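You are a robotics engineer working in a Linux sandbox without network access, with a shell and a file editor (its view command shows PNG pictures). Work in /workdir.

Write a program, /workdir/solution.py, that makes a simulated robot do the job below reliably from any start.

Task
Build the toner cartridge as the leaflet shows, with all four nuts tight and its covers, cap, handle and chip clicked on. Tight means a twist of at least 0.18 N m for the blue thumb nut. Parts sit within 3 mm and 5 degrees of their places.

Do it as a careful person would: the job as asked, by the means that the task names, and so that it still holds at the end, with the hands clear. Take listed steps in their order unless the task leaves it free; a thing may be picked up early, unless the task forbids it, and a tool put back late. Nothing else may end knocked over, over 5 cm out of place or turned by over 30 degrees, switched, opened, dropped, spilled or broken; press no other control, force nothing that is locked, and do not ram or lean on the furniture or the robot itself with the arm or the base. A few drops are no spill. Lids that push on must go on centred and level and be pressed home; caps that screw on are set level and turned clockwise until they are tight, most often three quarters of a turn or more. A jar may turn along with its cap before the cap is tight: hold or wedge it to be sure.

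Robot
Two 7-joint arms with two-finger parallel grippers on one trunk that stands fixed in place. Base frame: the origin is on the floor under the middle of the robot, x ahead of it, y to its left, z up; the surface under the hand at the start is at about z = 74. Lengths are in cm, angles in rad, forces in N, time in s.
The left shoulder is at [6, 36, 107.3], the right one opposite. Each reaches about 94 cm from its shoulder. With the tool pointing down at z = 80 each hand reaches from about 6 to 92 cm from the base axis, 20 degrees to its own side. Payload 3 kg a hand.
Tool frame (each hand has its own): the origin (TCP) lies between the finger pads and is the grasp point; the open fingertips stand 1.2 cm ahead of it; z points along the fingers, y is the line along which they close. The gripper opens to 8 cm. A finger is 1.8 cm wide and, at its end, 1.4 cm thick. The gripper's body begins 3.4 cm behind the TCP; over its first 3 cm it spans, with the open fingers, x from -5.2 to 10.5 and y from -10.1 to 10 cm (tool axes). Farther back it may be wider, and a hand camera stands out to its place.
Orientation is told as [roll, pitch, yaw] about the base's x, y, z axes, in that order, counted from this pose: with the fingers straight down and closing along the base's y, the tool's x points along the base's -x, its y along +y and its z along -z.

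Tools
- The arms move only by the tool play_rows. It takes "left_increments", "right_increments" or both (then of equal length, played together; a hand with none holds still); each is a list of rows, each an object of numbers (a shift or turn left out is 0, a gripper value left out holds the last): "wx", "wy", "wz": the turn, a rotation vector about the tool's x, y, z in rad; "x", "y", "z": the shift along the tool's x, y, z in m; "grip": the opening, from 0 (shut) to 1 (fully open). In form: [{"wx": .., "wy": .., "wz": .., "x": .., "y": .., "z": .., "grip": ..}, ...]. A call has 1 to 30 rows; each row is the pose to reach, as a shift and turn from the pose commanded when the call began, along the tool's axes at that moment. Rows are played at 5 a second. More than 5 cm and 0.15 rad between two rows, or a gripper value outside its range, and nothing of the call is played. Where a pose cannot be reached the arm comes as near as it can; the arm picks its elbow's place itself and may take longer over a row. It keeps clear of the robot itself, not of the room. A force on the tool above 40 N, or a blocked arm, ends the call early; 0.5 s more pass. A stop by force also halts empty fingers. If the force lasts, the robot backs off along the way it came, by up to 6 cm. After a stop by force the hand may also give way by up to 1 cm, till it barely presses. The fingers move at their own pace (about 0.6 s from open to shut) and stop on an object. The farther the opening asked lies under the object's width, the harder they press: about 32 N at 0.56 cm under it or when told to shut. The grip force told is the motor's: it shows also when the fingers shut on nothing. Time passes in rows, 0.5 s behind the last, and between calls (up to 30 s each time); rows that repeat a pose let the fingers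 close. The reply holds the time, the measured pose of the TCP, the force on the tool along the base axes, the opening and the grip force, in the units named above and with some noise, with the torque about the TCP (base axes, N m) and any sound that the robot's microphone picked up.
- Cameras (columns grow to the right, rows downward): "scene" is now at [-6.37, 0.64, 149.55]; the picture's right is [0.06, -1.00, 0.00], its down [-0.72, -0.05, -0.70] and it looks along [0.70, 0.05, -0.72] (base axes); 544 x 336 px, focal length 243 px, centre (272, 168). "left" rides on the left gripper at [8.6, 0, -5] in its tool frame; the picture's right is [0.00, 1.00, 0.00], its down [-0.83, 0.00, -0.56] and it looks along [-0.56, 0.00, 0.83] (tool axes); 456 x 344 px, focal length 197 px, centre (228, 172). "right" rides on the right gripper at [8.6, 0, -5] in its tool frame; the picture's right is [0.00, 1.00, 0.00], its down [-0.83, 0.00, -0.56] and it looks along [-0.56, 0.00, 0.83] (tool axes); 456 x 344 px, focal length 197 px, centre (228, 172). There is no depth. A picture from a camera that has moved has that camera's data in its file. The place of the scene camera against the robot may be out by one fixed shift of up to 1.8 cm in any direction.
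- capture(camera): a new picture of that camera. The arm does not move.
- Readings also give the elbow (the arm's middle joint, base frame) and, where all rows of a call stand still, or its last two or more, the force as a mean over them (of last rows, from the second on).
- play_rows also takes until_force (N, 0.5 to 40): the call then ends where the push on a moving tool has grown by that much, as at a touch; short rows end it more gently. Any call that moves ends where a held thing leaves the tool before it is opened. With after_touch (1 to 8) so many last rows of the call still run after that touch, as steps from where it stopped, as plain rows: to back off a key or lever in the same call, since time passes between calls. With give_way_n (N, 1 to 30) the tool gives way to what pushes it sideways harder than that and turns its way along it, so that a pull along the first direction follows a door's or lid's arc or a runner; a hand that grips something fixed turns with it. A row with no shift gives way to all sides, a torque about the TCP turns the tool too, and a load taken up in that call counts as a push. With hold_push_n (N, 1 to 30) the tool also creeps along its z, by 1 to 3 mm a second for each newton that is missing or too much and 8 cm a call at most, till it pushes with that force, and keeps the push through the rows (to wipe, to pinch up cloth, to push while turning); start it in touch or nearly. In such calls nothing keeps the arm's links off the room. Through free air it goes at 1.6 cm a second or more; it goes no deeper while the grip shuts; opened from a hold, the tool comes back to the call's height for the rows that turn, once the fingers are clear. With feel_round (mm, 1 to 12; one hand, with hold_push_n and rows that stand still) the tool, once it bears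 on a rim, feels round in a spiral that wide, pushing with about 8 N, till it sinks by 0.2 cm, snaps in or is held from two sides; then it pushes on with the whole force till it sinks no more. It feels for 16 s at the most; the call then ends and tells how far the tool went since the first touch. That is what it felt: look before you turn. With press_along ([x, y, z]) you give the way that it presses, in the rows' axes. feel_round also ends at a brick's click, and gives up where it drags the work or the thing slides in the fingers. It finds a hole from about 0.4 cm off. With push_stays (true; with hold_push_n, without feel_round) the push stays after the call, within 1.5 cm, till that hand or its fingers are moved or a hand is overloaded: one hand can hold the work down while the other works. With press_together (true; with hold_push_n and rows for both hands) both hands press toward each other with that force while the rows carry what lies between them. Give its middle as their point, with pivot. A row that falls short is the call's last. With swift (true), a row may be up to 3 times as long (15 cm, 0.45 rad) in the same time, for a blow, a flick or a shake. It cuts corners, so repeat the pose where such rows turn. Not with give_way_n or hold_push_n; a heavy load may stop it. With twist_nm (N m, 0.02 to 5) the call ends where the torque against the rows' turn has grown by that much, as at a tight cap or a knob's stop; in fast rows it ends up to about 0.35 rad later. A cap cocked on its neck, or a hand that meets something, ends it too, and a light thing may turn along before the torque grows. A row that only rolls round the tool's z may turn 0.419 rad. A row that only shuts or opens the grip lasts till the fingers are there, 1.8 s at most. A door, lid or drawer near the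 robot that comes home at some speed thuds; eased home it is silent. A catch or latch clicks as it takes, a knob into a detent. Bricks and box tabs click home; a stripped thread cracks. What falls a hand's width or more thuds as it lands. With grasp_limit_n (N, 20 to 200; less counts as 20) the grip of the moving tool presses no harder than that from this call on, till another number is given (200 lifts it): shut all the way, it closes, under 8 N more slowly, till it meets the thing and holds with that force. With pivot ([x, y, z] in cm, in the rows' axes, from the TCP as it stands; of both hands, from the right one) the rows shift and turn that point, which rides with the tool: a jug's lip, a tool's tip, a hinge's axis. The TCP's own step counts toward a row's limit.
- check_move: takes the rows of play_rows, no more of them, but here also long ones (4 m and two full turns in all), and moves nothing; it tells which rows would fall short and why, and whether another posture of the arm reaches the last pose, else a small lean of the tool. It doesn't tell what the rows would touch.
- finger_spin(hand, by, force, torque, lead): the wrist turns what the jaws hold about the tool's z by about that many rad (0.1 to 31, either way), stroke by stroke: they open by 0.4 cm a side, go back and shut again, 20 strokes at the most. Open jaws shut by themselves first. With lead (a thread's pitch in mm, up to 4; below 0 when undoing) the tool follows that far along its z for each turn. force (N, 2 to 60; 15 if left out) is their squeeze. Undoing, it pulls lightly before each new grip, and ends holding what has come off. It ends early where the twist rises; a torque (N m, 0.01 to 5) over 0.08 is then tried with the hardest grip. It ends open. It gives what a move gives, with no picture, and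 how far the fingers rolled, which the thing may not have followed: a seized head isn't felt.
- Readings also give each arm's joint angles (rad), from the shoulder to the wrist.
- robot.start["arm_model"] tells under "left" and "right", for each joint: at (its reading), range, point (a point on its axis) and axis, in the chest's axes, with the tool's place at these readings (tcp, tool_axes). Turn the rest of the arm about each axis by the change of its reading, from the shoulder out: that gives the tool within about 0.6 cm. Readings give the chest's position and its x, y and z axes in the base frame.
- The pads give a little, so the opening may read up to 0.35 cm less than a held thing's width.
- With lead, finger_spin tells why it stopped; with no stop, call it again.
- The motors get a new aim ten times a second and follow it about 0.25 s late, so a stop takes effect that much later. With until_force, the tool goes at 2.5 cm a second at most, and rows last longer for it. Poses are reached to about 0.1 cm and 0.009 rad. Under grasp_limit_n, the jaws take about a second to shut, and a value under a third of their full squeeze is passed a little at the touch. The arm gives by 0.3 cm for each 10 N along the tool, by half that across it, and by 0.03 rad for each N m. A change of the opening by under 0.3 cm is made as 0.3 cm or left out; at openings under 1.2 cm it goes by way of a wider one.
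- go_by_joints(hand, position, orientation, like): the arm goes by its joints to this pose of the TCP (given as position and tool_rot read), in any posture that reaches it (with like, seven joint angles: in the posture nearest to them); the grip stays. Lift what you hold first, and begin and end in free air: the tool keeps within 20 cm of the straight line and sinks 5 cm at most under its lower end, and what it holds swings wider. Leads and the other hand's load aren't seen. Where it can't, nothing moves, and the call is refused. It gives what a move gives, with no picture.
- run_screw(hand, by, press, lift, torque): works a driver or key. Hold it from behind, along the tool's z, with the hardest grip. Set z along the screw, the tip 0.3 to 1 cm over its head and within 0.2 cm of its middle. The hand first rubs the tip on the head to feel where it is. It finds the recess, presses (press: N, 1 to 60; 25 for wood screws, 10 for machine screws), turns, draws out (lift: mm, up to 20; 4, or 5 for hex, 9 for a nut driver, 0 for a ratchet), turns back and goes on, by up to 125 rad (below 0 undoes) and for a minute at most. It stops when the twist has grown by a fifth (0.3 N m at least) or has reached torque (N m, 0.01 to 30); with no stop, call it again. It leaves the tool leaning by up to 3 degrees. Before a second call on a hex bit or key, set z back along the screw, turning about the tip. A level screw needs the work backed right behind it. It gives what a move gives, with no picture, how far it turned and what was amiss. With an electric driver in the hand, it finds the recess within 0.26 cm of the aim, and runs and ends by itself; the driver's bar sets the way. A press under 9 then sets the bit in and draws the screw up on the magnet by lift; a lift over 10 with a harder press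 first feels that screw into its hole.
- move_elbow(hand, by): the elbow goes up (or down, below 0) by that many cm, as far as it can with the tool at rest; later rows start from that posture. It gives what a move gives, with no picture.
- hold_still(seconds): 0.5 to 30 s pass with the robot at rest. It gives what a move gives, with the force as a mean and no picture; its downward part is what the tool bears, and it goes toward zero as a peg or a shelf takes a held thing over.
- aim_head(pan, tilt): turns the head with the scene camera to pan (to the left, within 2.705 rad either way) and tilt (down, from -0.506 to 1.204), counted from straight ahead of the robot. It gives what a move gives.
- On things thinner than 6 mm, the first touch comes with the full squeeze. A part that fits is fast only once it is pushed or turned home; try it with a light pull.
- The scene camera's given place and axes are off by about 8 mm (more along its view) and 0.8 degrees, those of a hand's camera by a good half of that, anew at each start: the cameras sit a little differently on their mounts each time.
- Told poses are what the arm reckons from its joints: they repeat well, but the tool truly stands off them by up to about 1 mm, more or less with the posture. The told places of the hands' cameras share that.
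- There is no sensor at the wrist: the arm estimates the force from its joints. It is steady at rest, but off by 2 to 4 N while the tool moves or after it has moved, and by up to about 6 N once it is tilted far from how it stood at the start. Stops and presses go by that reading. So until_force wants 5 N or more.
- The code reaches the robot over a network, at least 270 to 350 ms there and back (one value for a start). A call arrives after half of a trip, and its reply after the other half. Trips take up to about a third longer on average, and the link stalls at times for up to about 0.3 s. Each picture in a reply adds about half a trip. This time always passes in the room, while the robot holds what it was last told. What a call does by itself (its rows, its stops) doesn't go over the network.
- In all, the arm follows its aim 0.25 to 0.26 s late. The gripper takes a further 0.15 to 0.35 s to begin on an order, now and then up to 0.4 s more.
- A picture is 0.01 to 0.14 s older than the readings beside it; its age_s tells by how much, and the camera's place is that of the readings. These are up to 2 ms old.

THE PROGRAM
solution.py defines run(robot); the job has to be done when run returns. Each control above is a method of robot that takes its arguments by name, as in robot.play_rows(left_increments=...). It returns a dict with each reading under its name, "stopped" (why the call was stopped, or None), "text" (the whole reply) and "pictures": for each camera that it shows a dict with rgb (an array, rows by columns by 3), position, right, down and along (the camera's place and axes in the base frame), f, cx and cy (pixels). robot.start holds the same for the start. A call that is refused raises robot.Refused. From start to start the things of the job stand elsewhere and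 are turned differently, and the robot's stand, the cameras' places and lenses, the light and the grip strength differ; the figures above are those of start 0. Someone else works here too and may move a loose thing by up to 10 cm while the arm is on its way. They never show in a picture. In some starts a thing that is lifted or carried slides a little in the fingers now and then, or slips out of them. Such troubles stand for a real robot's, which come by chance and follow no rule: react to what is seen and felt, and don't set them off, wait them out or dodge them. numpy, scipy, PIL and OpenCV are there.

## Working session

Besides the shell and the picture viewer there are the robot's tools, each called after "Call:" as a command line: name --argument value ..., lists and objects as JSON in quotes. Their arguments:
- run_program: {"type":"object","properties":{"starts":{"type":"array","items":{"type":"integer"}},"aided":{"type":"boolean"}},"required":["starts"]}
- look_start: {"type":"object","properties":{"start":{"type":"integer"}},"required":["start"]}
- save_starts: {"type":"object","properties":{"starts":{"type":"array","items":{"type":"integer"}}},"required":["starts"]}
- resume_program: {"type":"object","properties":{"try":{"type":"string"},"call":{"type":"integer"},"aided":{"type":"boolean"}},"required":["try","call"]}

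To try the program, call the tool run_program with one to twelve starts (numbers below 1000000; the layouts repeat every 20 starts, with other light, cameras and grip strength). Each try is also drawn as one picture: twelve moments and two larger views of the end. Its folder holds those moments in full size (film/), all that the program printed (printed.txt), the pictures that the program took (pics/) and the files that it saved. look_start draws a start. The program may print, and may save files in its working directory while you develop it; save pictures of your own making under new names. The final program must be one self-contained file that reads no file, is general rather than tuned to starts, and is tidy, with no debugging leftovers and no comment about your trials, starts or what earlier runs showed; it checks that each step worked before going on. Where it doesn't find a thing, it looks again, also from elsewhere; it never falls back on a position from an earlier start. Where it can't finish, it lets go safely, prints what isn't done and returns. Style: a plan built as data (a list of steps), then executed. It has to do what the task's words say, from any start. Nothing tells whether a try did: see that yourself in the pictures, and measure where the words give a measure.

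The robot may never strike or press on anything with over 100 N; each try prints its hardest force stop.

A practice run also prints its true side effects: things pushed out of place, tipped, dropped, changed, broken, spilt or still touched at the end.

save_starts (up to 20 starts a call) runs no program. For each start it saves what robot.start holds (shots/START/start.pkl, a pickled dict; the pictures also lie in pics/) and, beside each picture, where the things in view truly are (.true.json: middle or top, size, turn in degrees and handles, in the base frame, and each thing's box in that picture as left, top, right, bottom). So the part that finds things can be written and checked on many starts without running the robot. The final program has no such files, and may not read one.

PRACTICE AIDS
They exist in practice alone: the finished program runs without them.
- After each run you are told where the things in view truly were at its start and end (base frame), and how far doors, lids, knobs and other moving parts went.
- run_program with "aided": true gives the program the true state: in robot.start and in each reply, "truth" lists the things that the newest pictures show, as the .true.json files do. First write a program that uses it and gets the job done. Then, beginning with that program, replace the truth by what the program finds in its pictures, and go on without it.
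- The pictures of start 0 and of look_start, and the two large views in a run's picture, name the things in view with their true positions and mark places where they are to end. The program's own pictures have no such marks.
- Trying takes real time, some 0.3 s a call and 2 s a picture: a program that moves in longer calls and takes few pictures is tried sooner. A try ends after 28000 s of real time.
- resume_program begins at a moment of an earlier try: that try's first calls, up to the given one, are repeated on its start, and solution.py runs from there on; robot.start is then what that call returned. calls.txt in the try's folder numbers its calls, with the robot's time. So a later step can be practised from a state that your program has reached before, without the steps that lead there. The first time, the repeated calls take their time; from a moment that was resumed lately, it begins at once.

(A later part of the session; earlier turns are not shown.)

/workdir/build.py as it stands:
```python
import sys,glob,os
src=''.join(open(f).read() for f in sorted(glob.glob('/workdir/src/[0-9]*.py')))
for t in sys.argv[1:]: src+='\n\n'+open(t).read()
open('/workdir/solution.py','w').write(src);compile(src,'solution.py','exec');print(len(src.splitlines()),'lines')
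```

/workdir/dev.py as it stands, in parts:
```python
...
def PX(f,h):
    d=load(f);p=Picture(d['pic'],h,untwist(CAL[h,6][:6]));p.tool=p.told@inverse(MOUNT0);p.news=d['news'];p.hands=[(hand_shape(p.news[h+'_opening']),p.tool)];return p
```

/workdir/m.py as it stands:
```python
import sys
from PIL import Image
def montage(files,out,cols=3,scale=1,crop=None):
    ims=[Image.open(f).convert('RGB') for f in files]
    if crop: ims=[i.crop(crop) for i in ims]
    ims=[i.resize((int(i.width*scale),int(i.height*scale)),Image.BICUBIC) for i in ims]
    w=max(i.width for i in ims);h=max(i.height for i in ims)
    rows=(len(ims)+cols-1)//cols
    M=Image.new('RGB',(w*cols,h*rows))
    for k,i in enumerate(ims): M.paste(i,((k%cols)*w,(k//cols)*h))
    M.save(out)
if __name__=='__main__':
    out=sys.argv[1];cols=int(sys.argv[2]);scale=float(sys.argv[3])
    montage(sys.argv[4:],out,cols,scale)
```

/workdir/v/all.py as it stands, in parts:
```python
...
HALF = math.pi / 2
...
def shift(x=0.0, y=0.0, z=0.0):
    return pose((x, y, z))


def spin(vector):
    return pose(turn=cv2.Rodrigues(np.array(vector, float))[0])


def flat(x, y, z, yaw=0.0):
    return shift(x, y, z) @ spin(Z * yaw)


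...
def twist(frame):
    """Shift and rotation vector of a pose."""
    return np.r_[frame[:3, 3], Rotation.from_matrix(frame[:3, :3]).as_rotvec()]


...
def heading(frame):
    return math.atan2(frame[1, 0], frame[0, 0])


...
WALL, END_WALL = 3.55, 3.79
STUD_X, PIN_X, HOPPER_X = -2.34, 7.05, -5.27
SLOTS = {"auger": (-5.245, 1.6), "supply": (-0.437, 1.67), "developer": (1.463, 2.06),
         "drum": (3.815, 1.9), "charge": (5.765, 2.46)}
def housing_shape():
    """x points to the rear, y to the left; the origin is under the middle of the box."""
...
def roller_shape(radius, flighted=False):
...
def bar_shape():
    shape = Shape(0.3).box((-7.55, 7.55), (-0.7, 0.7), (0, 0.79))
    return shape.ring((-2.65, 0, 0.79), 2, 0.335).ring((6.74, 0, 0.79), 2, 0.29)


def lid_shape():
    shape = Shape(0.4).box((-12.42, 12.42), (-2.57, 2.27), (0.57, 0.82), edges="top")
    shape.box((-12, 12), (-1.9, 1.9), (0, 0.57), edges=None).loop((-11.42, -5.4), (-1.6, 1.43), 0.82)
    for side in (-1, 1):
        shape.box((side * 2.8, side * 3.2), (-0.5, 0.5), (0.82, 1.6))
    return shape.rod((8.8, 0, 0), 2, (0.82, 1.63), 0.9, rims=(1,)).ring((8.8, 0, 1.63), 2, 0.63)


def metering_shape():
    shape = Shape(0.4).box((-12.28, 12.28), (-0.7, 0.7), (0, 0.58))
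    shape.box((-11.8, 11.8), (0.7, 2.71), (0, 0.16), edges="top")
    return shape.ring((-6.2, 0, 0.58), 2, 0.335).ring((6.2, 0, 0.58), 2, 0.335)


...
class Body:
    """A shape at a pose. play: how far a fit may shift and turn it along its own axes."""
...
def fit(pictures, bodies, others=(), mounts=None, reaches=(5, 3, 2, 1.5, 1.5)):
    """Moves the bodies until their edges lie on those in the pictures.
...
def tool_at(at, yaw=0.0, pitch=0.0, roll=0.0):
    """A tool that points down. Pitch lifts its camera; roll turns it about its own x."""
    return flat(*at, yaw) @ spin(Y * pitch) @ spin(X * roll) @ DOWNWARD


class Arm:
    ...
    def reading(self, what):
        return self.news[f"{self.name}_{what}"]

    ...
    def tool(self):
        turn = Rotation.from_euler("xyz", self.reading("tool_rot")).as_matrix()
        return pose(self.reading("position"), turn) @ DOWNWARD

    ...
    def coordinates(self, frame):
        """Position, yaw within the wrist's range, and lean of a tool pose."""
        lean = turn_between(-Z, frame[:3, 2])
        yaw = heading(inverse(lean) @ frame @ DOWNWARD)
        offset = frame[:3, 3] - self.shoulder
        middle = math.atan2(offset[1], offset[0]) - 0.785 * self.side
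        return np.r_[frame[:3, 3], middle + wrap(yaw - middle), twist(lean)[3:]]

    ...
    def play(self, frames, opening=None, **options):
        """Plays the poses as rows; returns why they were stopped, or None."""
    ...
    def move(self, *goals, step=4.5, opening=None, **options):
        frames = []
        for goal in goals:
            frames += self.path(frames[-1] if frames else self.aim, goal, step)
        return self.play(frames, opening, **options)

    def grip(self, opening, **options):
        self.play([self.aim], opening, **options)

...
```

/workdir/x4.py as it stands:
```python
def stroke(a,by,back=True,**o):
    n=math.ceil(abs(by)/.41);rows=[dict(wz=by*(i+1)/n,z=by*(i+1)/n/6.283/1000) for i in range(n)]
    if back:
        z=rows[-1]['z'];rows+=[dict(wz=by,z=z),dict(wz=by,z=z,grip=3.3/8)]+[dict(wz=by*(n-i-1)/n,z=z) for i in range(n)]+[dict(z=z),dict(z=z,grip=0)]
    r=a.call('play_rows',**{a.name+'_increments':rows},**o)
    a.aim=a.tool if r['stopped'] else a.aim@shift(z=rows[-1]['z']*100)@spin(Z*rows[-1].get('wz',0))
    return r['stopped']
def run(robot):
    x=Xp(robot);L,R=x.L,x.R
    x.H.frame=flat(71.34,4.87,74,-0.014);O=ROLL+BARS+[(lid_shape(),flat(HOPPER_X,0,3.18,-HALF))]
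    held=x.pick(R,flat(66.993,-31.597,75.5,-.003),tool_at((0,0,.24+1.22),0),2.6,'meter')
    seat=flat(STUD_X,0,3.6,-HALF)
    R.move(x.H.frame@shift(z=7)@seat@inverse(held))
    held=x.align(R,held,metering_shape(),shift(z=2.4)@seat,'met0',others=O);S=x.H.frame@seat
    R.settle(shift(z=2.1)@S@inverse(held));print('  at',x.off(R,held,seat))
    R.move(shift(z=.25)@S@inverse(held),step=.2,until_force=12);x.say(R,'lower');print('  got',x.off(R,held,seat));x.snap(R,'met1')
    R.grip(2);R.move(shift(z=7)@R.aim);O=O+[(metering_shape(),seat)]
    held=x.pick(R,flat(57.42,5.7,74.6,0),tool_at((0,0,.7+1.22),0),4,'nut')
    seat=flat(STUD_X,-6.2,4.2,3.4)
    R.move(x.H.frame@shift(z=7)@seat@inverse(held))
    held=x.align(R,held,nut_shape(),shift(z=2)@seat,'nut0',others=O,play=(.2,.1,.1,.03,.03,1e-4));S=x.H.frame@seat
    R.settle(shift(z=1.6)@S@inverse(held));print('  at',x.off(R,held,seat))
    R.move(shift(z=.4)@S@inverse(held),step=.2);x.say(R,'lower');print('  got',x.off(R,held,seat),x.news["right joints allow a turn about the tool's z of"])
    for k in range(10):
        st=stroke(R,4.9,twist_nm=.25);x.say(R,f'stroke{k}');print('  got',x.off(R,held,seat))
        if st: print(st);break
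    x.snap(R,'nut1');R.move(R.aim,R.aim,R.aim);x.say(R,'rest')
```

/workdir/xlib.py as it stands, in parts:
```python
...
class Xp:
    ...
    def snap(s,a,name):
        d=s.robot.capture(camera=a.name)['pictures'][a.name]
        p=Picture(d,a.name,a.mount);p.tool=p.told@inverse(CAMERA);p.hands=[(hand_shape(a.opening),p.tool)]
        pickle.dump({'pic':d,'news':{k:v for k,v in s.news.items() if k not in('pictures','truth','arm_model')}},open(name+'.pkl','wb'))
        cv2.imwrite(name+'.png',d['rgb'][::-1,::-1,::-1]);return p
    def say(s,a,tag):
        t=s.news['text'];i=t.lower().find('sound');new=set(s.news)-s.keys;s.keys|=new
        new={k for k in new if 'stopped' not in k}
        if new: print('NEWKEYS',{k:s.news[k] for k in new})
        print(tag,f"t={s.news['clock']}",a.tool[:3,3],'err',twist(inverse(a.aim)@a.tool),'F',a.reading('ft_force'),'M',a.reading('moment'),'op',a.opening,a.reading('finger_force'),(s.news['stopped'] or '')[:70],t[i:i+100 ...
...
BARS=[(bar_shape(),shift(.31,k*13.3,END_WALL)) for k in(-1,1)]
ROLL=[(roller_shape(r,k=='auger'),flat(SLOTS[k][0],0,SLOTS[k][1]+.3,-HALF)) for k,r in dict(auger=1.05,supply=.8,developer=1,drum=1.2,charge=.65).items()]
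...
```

```bash
cd /workdir; tail -1 runs/013_start203/calls.txt
python3 - <<'E'
s=open('x4.py').read()
s=s[:s.index('def run')]+'''def run(robot):
    x=Xp(robot);L,R=x.L,x.R
    x.H.frame=flat(71.15,4.87,74,-0.014)
    R.grip(3.3);R.move(shift(z=.25)@R.aim@spin(Z*-.53));R.grip(0)
    for k in range(6):
        y0=R.coordinates(R.tool)[3];st=stroke(R,4.9,twist_nm=.45);x.say(R,f'stroke{k} {R.coordinates(R.tool)[3]-y0:.2f}')
        if st: break
    p=x.snap(R,'nut1');R.grip(3.3);R.move(tool_at(R.aim[:3,3],2.5));R.grip(0)
    O=ROLL+BARS+[(lid_shape(),flat(HOPPER_X,0,3.18,-HALF)),(metering_shape(),flat(STUD_X,0,3.6,-HALF))]
    y0=R.coordinates(R.tool)[3]
    for k in range(22):
        R.play([R.aim@spin(Z*(.05 if k<8 else .12))]*3);print(k,round(R.coordinates(R.tool)[3]-y0,3),round(R.coordinates(R.aim)[3]-y0,3),R.reading('moment'),R.reading('ft_force'),R.tool[:3,3])
        if k%4==0: p=x.snap(R,f'n{k}');fit([p],[x.H],[(o,x.H.frame@f) for o,f in O],reaches=(12,8,5,3,2));print('   H',twist(x.H.frame),x.H.match)
    R.grip(4)
'''
open('x4.py','w').write(s)
E
python3 build.py xlib.py x4.py
```

```text
243 406.9 s play_rows
615 lines
```

Call:
resume_program --try "013_start203" --call 243

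```text
start 203: the program ran to its end; ended at 482 s after 40 calls; force stops 0; side effects: none; picture: runs/014_start203/film.png
truly, at the start (base frame, cm): cartridge housing middle [70.2, 4.8, 76.9], turned -90.0 degrees; toner auger middle [64.9, 50.1, 76.6], turned 0.0 degrees; supply roller middle [64.9, 44.9, 76.6], turned 0.0 degrees; developer roller middle [64.9, 39.7, 76.6], turned 0.0 degrees; imaging drum middle [64.9, 34.3, 76.6], turned 0.0 degrees; charge roller middle [64.9, 29.1, 76.6], turned 0.0 degrees; metering bar middle [67.0, -30.6, 75.8], turned 0.0 degrees; bearing bar middle [59.0, -36.2, 75.9], turned -90.0 degrees; bearing bar middle [75.0, -36.2, 75.9], turned -90.0 degrees; hopper lid middle [67.0, -15.3, 76.3], turned 0.0 degrees; drum guard middle [67.0, -23.2, 76.5], turned 0.0 degrees; blue thumb nut middle [57.4, 17.7, 75.3], turned -90.0 degrees; blue thumb nut middle [57.4, 5.7, 75.3], turned -90.0 degrees; blue thumb nut middle [57.4, 11.7, 75.3], turned -90.0 degrees; blue thumb nut middle [53.0, 12.2, 75.3], turned 139.0 degrees; filler cap middle [52.6, -3.8, 75.3], turned -146.0 degrees
truly, at the end (base frame, cm): cartridge housing middle [72.7, 4.3, 76.9], turned -112.0 degrees; toner auger middle [68.6, 6.0, 75.9], turned -113.0 degrees; developer roller middle [74.8, 3.5, 76.4], turned -112.0 degrees; imaging drum middle [77.0, 2.5, 76.2], turned -113.0 degrees; charge roller middle [78.9, 1.8, 76.8], turned -112.0 degrees; metering bar middle [72.4, 4.4, 77.9], turned -113.0 degrees; bearing bar middle [68.6, -8.4, 78.2], turned -113.0 degrees; bearing bar middle [78.8, 16.1, 78.2], turned -112.0 degrees; hopper lid middle [68.5, 6.0, 78.0], turned -113.0 degrees; drum guard middle [67.0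, -23.3, 76.5], turned 0.0 degrees; blue thumb nut middle [57.4, 17.7, 75.3], turned -90.0 degrees; blue thumb nut middle [69.1, -1.0, 78.9], turned 39.0 degrees; blue thumb nut middle [57.4, 11.7, 75.3], turned -90.0 degrees; blue thumb nut middle [53.0, 12.2, 75.3], turned 139.0 degrees; filler cap middle [52.6, -3.8, 75.3], turned -146.0 degrees; carrying handle middle [51.1, 4.1, 75.4], turned 28.0 degrees
.1 [68.84 -1.24 80.2 ] err [ 0.059  0.015  0.014 -0.001 -0.003 -0.001] F [0.7, 0.5, 0.4] M [0.01, 0.16, 0.02] op 2.47 44.1  
stroke2 -0.00 t=434.9 [68.84 -1.25 80.15] err [ 0.057  0.025 -0.014  0.     0.001  0.003] F [1.0, 0.3, 0.7] M [-0.03, 0.01, 0.11] op 2.45 43.9  
stroke3 -3.66 t=437.7 [68.94 -1.4  80.12] err [0. 0. 0. 0. 0. 0.] F [-0.8, -5.6, 8.8] M [0.01, -0.08, 0.03] op 2.45 44.6 stopped in row 11 (right hand): the torque grew by the amount asked; t 
0 -0.043 -0.056 [-0.14, 0.24, 0.06] [0.8, -0.5, 1.2] [68.87 -1.26 80.1 ]
   H [71.232  4.921 74.    -0.    -0.    -0.042] 0.21322519001064927
1 -0.101 -0.106 [-0.03, 0.16, -0.06] [-1.4, -1.1, 4.1] [68.86 -1.28 80.1 ]
2 -0.148 -0.156 [0.14, -0.12, 0.16] [1.2, -0.1, 1.6] [68.86 -1.29 80.1 ]
3 -0.194 -0.206 [-0.21, 0.26, 0.13] [2.1, 0.5, 0.6] [68.82 -1.27 80.1 ]
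4 -0.242 -0.256 [-0.11, 0.15, 0.31] [-0.4, -1.9, 1.6] [68.82 -1.25 80.1 ]
   H [71.29   5.05  74.     0.    -0.    -0.052] 0.22142937245499336
5 -0.289 -0.306 [0.02, -0.24, 0.31] [-1.9, -1.2, 2.1] [68.82 -1.23 80.1 ]
6 -0.338 -0.356 [-0.04, -0.01, 0.4] [-1.5, -1.6, 2.4] [68.81 -1.24 80.1 ]
7 -0.391 -0.406 [0.05, -0.33, 0.21] [-0.7, -0.3, -0.4] [68.86 -1.25 80.1 ]
8 -0.508 -0.526 [-0.21, -0.29, 0.41] [-0.6, 1.4, 1.1] [68.87 -1.19 80.09]
   H [71.278  4.483 74.    -0.    -0.    -0.054] 0.29458329294083624
9 -0.633 -0.646 [-0.1, 0.28, 0.33] [-2.0, -3.5, 3.9] [68.86 -1.31 80.12]
10 -0.757 -0.766 [0.17, -0.09, 0.13] [1.2, -0.8, -0.1] [68.81 -1.26 80.12]
11 -0.879 -0.886 [-0.03, 0.28, 0.12] [-1.6, -2.2, 2.1] [68.82 -1.29 80.11]
12 -0.989 -1.006 [-0.13, 0.12, 0.04] [-1.3, -0.1, 0.8] [68.85 -1.25 80.11]
   H [71.406  5.153 74.     0.    -0.    -0.066] 0.2458348534336491
13 -1.108 -1.126 [-0.02, 0.14, 0.3] [-0.5, 1.5, 0.9] [68.89 -1.23 80.11]
14 -1.234 -1.246 [-0.03, -0.05, 0.4] [-1.7, -0.9, 2.4] [68.84 -1.3  80.1 ]
15 -1.352 -1.366 [0.09, 0.02, 0.25] [-3.4, -2.5, 4.1] [68.82 -1.32 80.09]
16 -1.476 -1.486 [0.09, 0.01, -0.01] [0.9, -0.2, 0.4] [68.8  -1.29 80.09]
   H [71.447  5.07  74.    -0.    -0.    -0.061] 0.20208461373015424
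17 -1.588 -1.606 [-0.04, -0.06, 0.42] [-1.1, 2.6, 0.7] [68.85 -1.22 80.09]
18 -1.712 -1.726 [0.19, 0.13, 0.27] [-2.7, 0.8, 2.0] [68.81 -1.24 80.09]
19 -1.83 -1.846 [0.04, 0.12, 0.28] [-1.5, 2.8, 0.5] [68.78 -1.22 80.1 ]
20 -1.956 -1.966 [0.2, 0.04, 0.03] [-2.5, 2.1, 0.8] [68.76 -1.17 80.1 ]
   H [71.476  4.982 74.     0.     0.    -0.069] 0.21802005204304944
21 -2.073 -2.086 [0.18, -0.09, 0.45] [-2.3, 3.8, 1.6] [68.73 -1.12 80.09]
```

```bash
cd /workdir; head -4 runs/014_start203/printed.txt | cut -c1-200; python3 - <<'E'
from dev import *
exec(open('xlib.py').read().split('class Xp')[0].split('_call')[0])
O=[(roller_shape(1),flat(SLOTS[k][0],0,SLOTS[k][1]+.3,-HALF)) for k in SLOTS]+[(bar_shape(),shift(.31,k*13.3,END_WALL)) for k in(-1,1)]+[(lid_shape(),flat(HOPPER_X,0,3.18,-HALF)),(metering_shape(),flat(STUD_X,0,3.6,-HALF))]
for f in('nut1','n0','n4','n8','n12','n16','n20'):
    p=PX(f'runs/014_start203/{f}.pkl','right');out=[]
    for yaw in np.arange(-.5,.05,.04):
        F=flat(*p.tool[:2,3],74,yaw)@shift(-STUD_X,6.2)
        H=Body(housing_shape(),F,(1,1,1e-4,1e-4,1e-4,.1));sc=0
        for s,g in O[5:]:
            b=Body(s,F@g,(.2,.2,1e-4,1e-4,1e-4,.03));fit([p],[b],reaches=(6,3,2));sc+=b.match*b.count
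        out.append((sc,heading(b.frame)+HALF))
    print(f,np.round(max(out),3))
E
python3 m.py v/a.png 4 1 runs/014_start203/{nut1,n0,n8,n20}.png
```

```text
stroke0 0.01 t=419.7 [68.76 -1.31 80.29] err [-0.036  0.063  0.002  0.    -0.003 -0.001] F [1.5, 0.8, 1.1] M [-0.14, 0.09, 0.22] op 2.5 44.0  
stroke1 0.00 t=427.1 [68.84 -1.24 80.2 ] err [ 0.059  0.015  0.014 -0.001 -0.003 -0.001] F [0.7, 0.5, 0.4] M [0.01, 0.16, 0.02] op 2.47 44.1  
stroke2 -0.00 t=434.9 [68.84 -1.25 80.15] err [ 0.057  0.025 -0.014  0.     0.001  0.003] F [1.0, 0.3, 0.7] M [-0.03, 0.01, 0.11] op 2.45 43.9  
stroke3 -3.66 t=437.7 [68.94 -1.4  80.12] err [0. 0. 0. 0. 0. 0.] F [-0.8, -5.6, 8.8] M [0.01, -0.08, 0.03] op 2.45 44.6 stopped in row 11 (right hand): the torque grew by the amount asked; t 
nut1 [267.934  -0.208]
n0 [514.741  -0.208]
n4 [510.979  -0.217]
n8 [448.804  -0.354]
n12 [421.584  -0.365]
n16 [335.299  -0.382]
n20 [239.108  -0.398]
```

View /workdir/v/a.png

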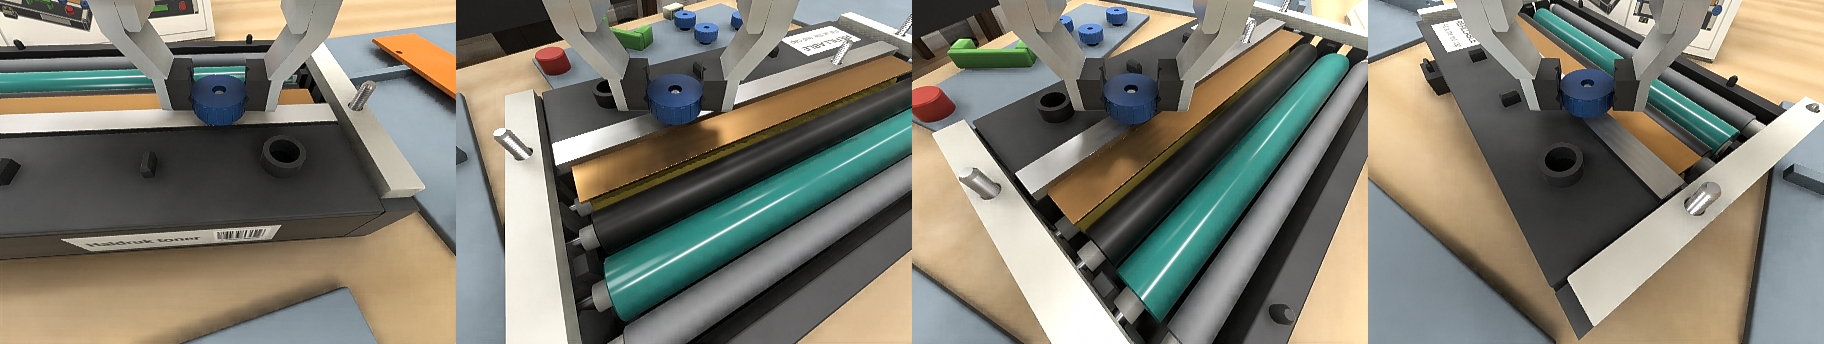

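```bash
cd /workdir && ls && wc -l src/*.py *.py
```

```text
ba.py
build.py
cal203.pkl
dev.py
dims1.py
dims2.py
dims3.py
dims4.py
dims5.py
g.py
lib0.py
m.py
pics
runs
shots
solution.py
src
start0
v
views1.py
x1.py
x2.py
x3.py
x4.py
xlib.py
  198 src/10_geometry.py
   99 src/20_shapes.py
  153 src/30_fit.py
  102 src/50_arms.py
   48 ba.py
    4 build.py
   89 dev.py
   19 dims1.py
   38 dims2.py
   43 dims3.py
   31 dims4.py
   32 dims5.py
   47 g.py
   73 lib0.py
   14 m.py
  615 solution.py
   17 views1.py
   26 x1.py
   23 x2.py
   11 x3.py
   21 x4.py
   38 xlib.py
 1741 total
```

```bash
cd /workdir && cat src/10_geometry.py src/20_shapes.py
```

```text
"""Builds the toner cartridge of the leaflet with two arms.

Lengths are in cm, angles in rad. A pose is a 4 x 4 matrix; "up" is the base's z.
"""
import itertools
import math
from dataclasses import dataclass, field

import cv2
import numpy as np
from scipy import ndimage
from scipy.spatial.transform import Rotation

# ---------------------------------------------------------------- geometry

X, Y, Z = np.eye(3)
HALF = math.pi / 2


def unit(v):
    return v / np.maximum(np.linalg.norm(v, axis=-1, keepdims=True), 1e-9)


def wrap(angle):
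    return (angle + math.pi) % (2 * math.pi) - math.pi


def pose(at=(0, 0, 0), turn=None):
    out = np.eye(4)
    out[:3, 3] = at
    if turn is not None:
        out[:3, :3] = turn
    return out


def shift(x=0.0, y=0.0, z=0.0):
    return pose((x, y, z))


def spin(vector):
    return pose(turn=cv2.Rodrigues(np.array(vector, float))[0])


def flat(x, y, z, yaw=0.0):
    return shift(x, y, z) @ spin(Z * yaw)


def inverse(frame):
    return pose(-frame[:3, :3].T @ frame[:3, 3], frame[:3, :3].T)


def apply(frame, points):
    return np.asarray(points, float) @ frame[:3, :3].T + frame[:3, 3]


def twist(frame):
    """Shift and rotation vector of a pose."""
    return np.r_[frame[:3, 3], Rotation.from_matrix(frame[:3, :3]).as_rotvec()]


def untwist(six):
    return shift(*six[:3]) @ spin(six[3:])


def heading(frame):
    return math.atan2(frame[1, 0], frame[0, 0])


def slant(frame):
    """Angle between a pose's z and the vertical."""
    return math.acos(np.clip(frame[2, 2], -1, 1))


def turn_between(a, b):
    """The shortest turn that takes direction a to direction b."""
    axis = np.cross(a, b)
    if np.linalg.norm(axis) < 1e-6:
        axis = np.cross(a, np.eye(3)[np.argmin(np.abs(a))])
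    return spin(unit(axis) * math.acos(np.clip(np.dot(a, b), -1, 1)))


def spaced(low, high, step):
    count = max(1, int(round((high - low) / step)))
    return low + (np.arange(count) + 0.5) * (high - low) / count


def grid(*axes):
    return np.stack(np.meshgrid(*axes, indexing="ij"), -1).reshape(-1, len(axes))


class Shape:
    """A thing made of boxes and rods along its axes, with the edges that show in pictures."""

    def __init__(self, step=0.5):
        self.step = step
        self.boxes = np.zeros((0, 2, 3))
        self.rods = []
        self.points = np.zeros((0, 3))
        self.tangents = np.zeros((0, 3))
        self.outlined = []

    def line(self, a, b):
        a, b = np.array(a, float), np.array(b, float)
        length = np.linalg.norm(b - a)
        points = a + np.outer(spaced(0, length, self.step), unit(b - a))
        self.points = np.r_[self.points, points]
        self.tangents = np.r_[self.tangents, np.tile(unit(b - a), (len(points), 1))]
        return self

    def loop(self, xs, ys, zs):
        """A rectangle: one of the three is a number, the others are ranges."""
        corners = grid(*[np.atleast_1d(v) for v in (xs, ys, zs)])
        for a, b in ((0, 1), (1, 3), (3, 2), (2, 0)):
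            self.line(corners[a], corners[b])
        return self

    def ring(self, centre, axis, radius):
        u, v = np.eye(3)[(axis + 1) % 3], np.eye(3)[(axis + 2) % 3]
        angles = spaced(0, 2 * math.pi, min(self.step / radius, 0.5))[:, None]
        self.points = np.r_[self.points, centre + radius * (u * np.cos(angles) + v * np.sin(angles))]
        self.tangents = np.r_[self.tangents, v * np.cos(angles) - u * np.sin(angles)]
        return self

    def box(self, xs, ys, zs, edges="all"):
        xs, ys, zs = sorted(xs), sorted(ys), sorted(zs)
        self.boxes = np.r_[self.boxes, np.array([xs, ys, zs], float).T[None]]
        if edges:
            self.loop(xs, ys, zs[1])
        if edges == "all":
            self.loop(xs, ys, zs[0])
            for x, y in itertools.product(xs, ys):
                self.line((x, y, zs[0]), (x, y, zs[1]))
        return self

    def rod(self, centre, axis, span, radius, rims=(0, 1), sides=True):
        rod = (np.array(centre, float), axis, sorted(span), radius)
        self.rods.append(rod)
        if sides:
            self.outlined.append(rod)
        for end in rims:
            self.ring(rod[0] + np.eye(3)[axis] * span[end], axis, radius)
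        return self

    def edges(self, eye):
        """Edge points and their directions, with the outlines of the rods as seen from eye."""
        points, tangents = [self.points], [self.tangents]
        for centre, axis, span, radius in self.outlined:
            along = np.eye(3)[axis]
            out = (eye - centre) * (1 - along)
            near = min(radius / max(np.linalg.norm(out), 1e-6), 1.0)
            stations = centre + np.outer(spaced(*span, self.step), along)
            for side in (-1, 1):
                rim = near * unit(out) + side * math.sqrt(1 - near ** 2) * np.cross(along, unit(out))
                points.append(stations + radius * rim)
                tangents.append(np.tile(along, (len(stations), 1)))
        return np.concatenate(points), np.concatenate(tangents)

    def hides(self, eye, points, grow=-0.03):
        """Which of the points lie behind this shape as seen from eye."""
        rays = points - eye
        rays = np.where(np.abs(rays) < 1e-9, 1e-9, rays)
        a = (self.boxes[None, :, 0] - grow - eye) / rays[:, None]
        b = (self.boxes[None, :, 1] + grow - eye) / rays[:, None]
        enter, leave = np.minimum(a, b).max(2), np.maximum(a, b).min(2)
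        hidden = ((enter < leave) & (enter < 1) & (leave > 0)).any(1)
        for centre, axis, span, radius in self.rods:
            across = 1 - np.eye(3)[axis]
            start, way = (eye - centre) * across, rays * across
            square = (way ** 2).sum(1) + 1e-12
            middle = -(way @ start) / square
            spread = middle ** 2 - (start @ start - (radius + grow) ** 2) / square
            half = np.sqrt(np.maximum(spread, 0))
            ends = (centre[axis] + np.array([span[0] - grow, span[1] + grow]) - eye[axis]) / rays[:, axis, None]
            enter, leave = np.maximum(middle - half, ends.min(1)), np.minimum(middle + half, ends.max(1))
            hidden |= (enter < leave) & (enter < 1) & (leave > 0)
        return hidden

    def distance(self, points):
        """How far each point is from this shape; below zero inside it."""
        middles, halves = self.boxes.mean(1), (self.boxes[:, 1] - self.boxes[:, 0]) / 2
        gaps = [np.abs(points[:, None] - middles) - halves]
        for centre, axis, span, radius in self.rods:
            offset = points - centre
            radial = np.linalg.norm(np.delete(offset, axis, 1), axis=1) - radius
            axial = np.abs(offset[:, axis] - np.mean(span)) - (span[1] - span[0]) / 2
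            gaps.append(np.stack([radial, axial, np.minimum(axial, 0)], 1)[:, None])
        gaps = np.concatenate(gaps, 1)
        return (np.linalg.norm(np.maximum(gaps, 0), axis=2) + np.minimum(gaps.max(2), 0)).min(1)

    def solids(self):
        """The corner points of each convex piece."""
        out = [grid(*box.T) for box in self.boxes]
        angles = spaced(0, 2 * math.pi, 0.4)[:, None]
        for centre, axis, span, radius in self.rods:
            along, u, v = np.roll(np.eye(3), -axis, 0)
            rim = centre + radius * (u * np.cos(angles) + v * np.sin(angles))
            out.append(np.r_[rim + along * span[0], rim + along * span[1]])
        return out


# ---------------------------------------------------------------- the things

TABLE, MAT_TOP = 74.0, 74.6
WALL, END_WALL = 3.55, 3.79
STUD_X, PIN_X, HOPPER_X = -2.34, 7.05, -5.27
SLOTS = {"auger": (-5.245, 1.6), "supply": (-0.437, 1.67), "developer": (1.463, 2.06),
         "drum": (3.815, 1.9), "charge": (5.765, 2.46)}


def housing_shape():
    """x points to the rear, y to the left; the origin is under the middle of the box."""
    shape = Shape().box((-7.84, 7.84), (-14, 14), (0.06, 0.3), edges=None).loop((-7.84, 7.84), (-14, 14), 0.06)
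    for xs in ((-7.84, -7.27), (-3.23, -1.49), (6.88, 7.84)):
        shape.box(xs, (-12.6, 12.6), (0, WALL), edges="top")
    cuts = [-7.84] + [x + side for x, _ in SLOTS.values() for side in (-0.345, 0.345)] + [7.84]
    for side in (-1, 1):
        ys = (side * 12.6, side * 14)
        for front, rear in zip(cuts[::2], cuts[1::2]):
            shape.box((front, rear), ys, (0, END_WALL - 0.2), edges=None)
            shape.box((front + 0.185 * (front > -7), rear - 0.185 * (rear < 7)), ys, (0, END_WALL), edges="top")
        for x in cuts:
            shape.line((x, ys[1], 0 if abs(x) > 7 else 2.4), (x, ys[1], END_WALL - 0.2))
        for x, bottom in SLOTS.values():
            shape.box((x - 0.345, x + 0.345), ys, (0, bottom), edges=None)
        shape.box((2.3, 2.9), (side * 12.15, side * 12.6), (0, WALL), edges=None)
        for x, y, top, radius in ((STUD_X, 6.2, 5.45, 0.3), (STUD_X, 13.3, 5.9, 0.3),
                                  (PIN_X, 13.3, 4.65, 0.25), (7.3, 9, 4.0, 0.25)):
            shape.rod((x, side * y, 0), 2, (WALL, top), radius, rims=(), sides=False)
    shape.box((-9.43, -7.84), (7.85, 11.2), (0.06, 1.53))
    return shape.box((-8.9, -8.56), (8.84, 10.22), (1.53, 2.3), edges=None)


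def roller_shape(radius, flighted=False):
    shape = Shape().rod((0, 0, 0), 0, (-11.78, 11.78), radius, () if flighted else (0, 1), not flighted)
    if flighted:
        for x in spaced(-11.2, 11.2, 0.7):
            shape.line((x - 0.1, 0, 0), (x + 0.1, 0, 0))
    for side in (-1, 1):
        shape.rod((0, 0, 0), 0, (side * 11.78, side * 12.5), 0.5, rims=(1,))
        shape.rod((0, 0, 0), 0, (side * 12.5, side * 13.88), 0.3, rims=(1,))
    return shape


def bar_shape():
    shape = Shape(0.3).box((-7.55, 7.55), (-0.7, 0.7), (0, 0.79))
    return shape.ring((-2.65, 0, 0.79), 2, 0.335).ring((6.74, 0, 0.79), 2, 0.29)


def lid_shape():
    shape = Shape(0.4).box((-12.42, 12.42), (-2.57, 2.27), (0.57, 0.82), edges="top")
    shape.box((-12, 12), (-1.9, 1.9), (0, 0.57), edges=None).loop((-11.42, -5.4), (-1.6, 1.43), 0.82)
    for side in (-1, 1):
        shape.box((side * 2.8, side * 3.2), (-0.5, 0.5), (0.82, 1.6))
    return shape.rod((8.8, 0, 0), 2, (0.82, 1.63), 0.9, rims=(1,)).ring((8.8, 0, 1.63), 2, 0.63)


def metering_shape():
    shape = Shape(0.4).box((-12.28, 12.28), (-0.7, 0.7), (0, 0.58))
    shape.box((-11.8, 11.8), (0.7, 2.71), (0, 0.16), edges="top")
    return shape.ring((-6.2, 0, 0.58), 2, 0.335).ring((6.2, 0, 0.58), 2, 0.335)


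def guard_shape():
    shape = Shape(0.4).box((-12.2, 12.2), (-2.64, 2.64), (0, 0.26), edges="top")
    shape.box((-2.97, 2.97), (-0.3, 0.2), (0.26, 1.95))
    return shape.ring((-9, 2.09, 0.26), 2, 0.29).ring((9, 2.09, 0.26), 2, 0.29)


def nut_shape():
    shape = Shape(0.2).rod((0, 0, 0), 2, (0.5, 1.5), 1.3).rod((0, 0, 0), 2, (0, 0.5), 0.7, rims=(0,))
    return shape.ring((0, 0, 1.5), 2, 0.31).ring((0, 0, 0), 2, 0.31)


def cap_shape():
    return Shape(0.2).rod((0, 0, 0), 2, (0, 1.42), 1.29)


def chip_shape():
    return Shape(0.2).box((-1.29, 1.29), (-0.56, 0.56), (0, 1.48))


def handle_shape():
    shape = Shape(0.3).box((-3.55, 3.55), (-0.74, 0.74), (2.05, 2.75))
    for side in (-1, 1):
        shape.box((side * 2.4, side * 3.58), (-0.78, 0.78), (0, 2.05))
    return shape


def hand_shape(opening):
    """The fingers and the body of a hand, in its tool frame."""
    shape = Shape(0.2)
    for side in (-1, 1):
        inner = side * opening / 2
        shape.box((-0.9, 0.9), (inner, inner + side * 1.4), (-0.6, 1.22), edges=None)
        shape.box((-1.0, 1.0), (inner + side * 0.8, inner + side * 2.0), (-1.4, -0.6), edges=None)
        shape.box((-1.1, 1.1), (inner + side * 0.8, inner + side * 2.6), (-3.6, -1.4), edges=None)
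    return shape
```

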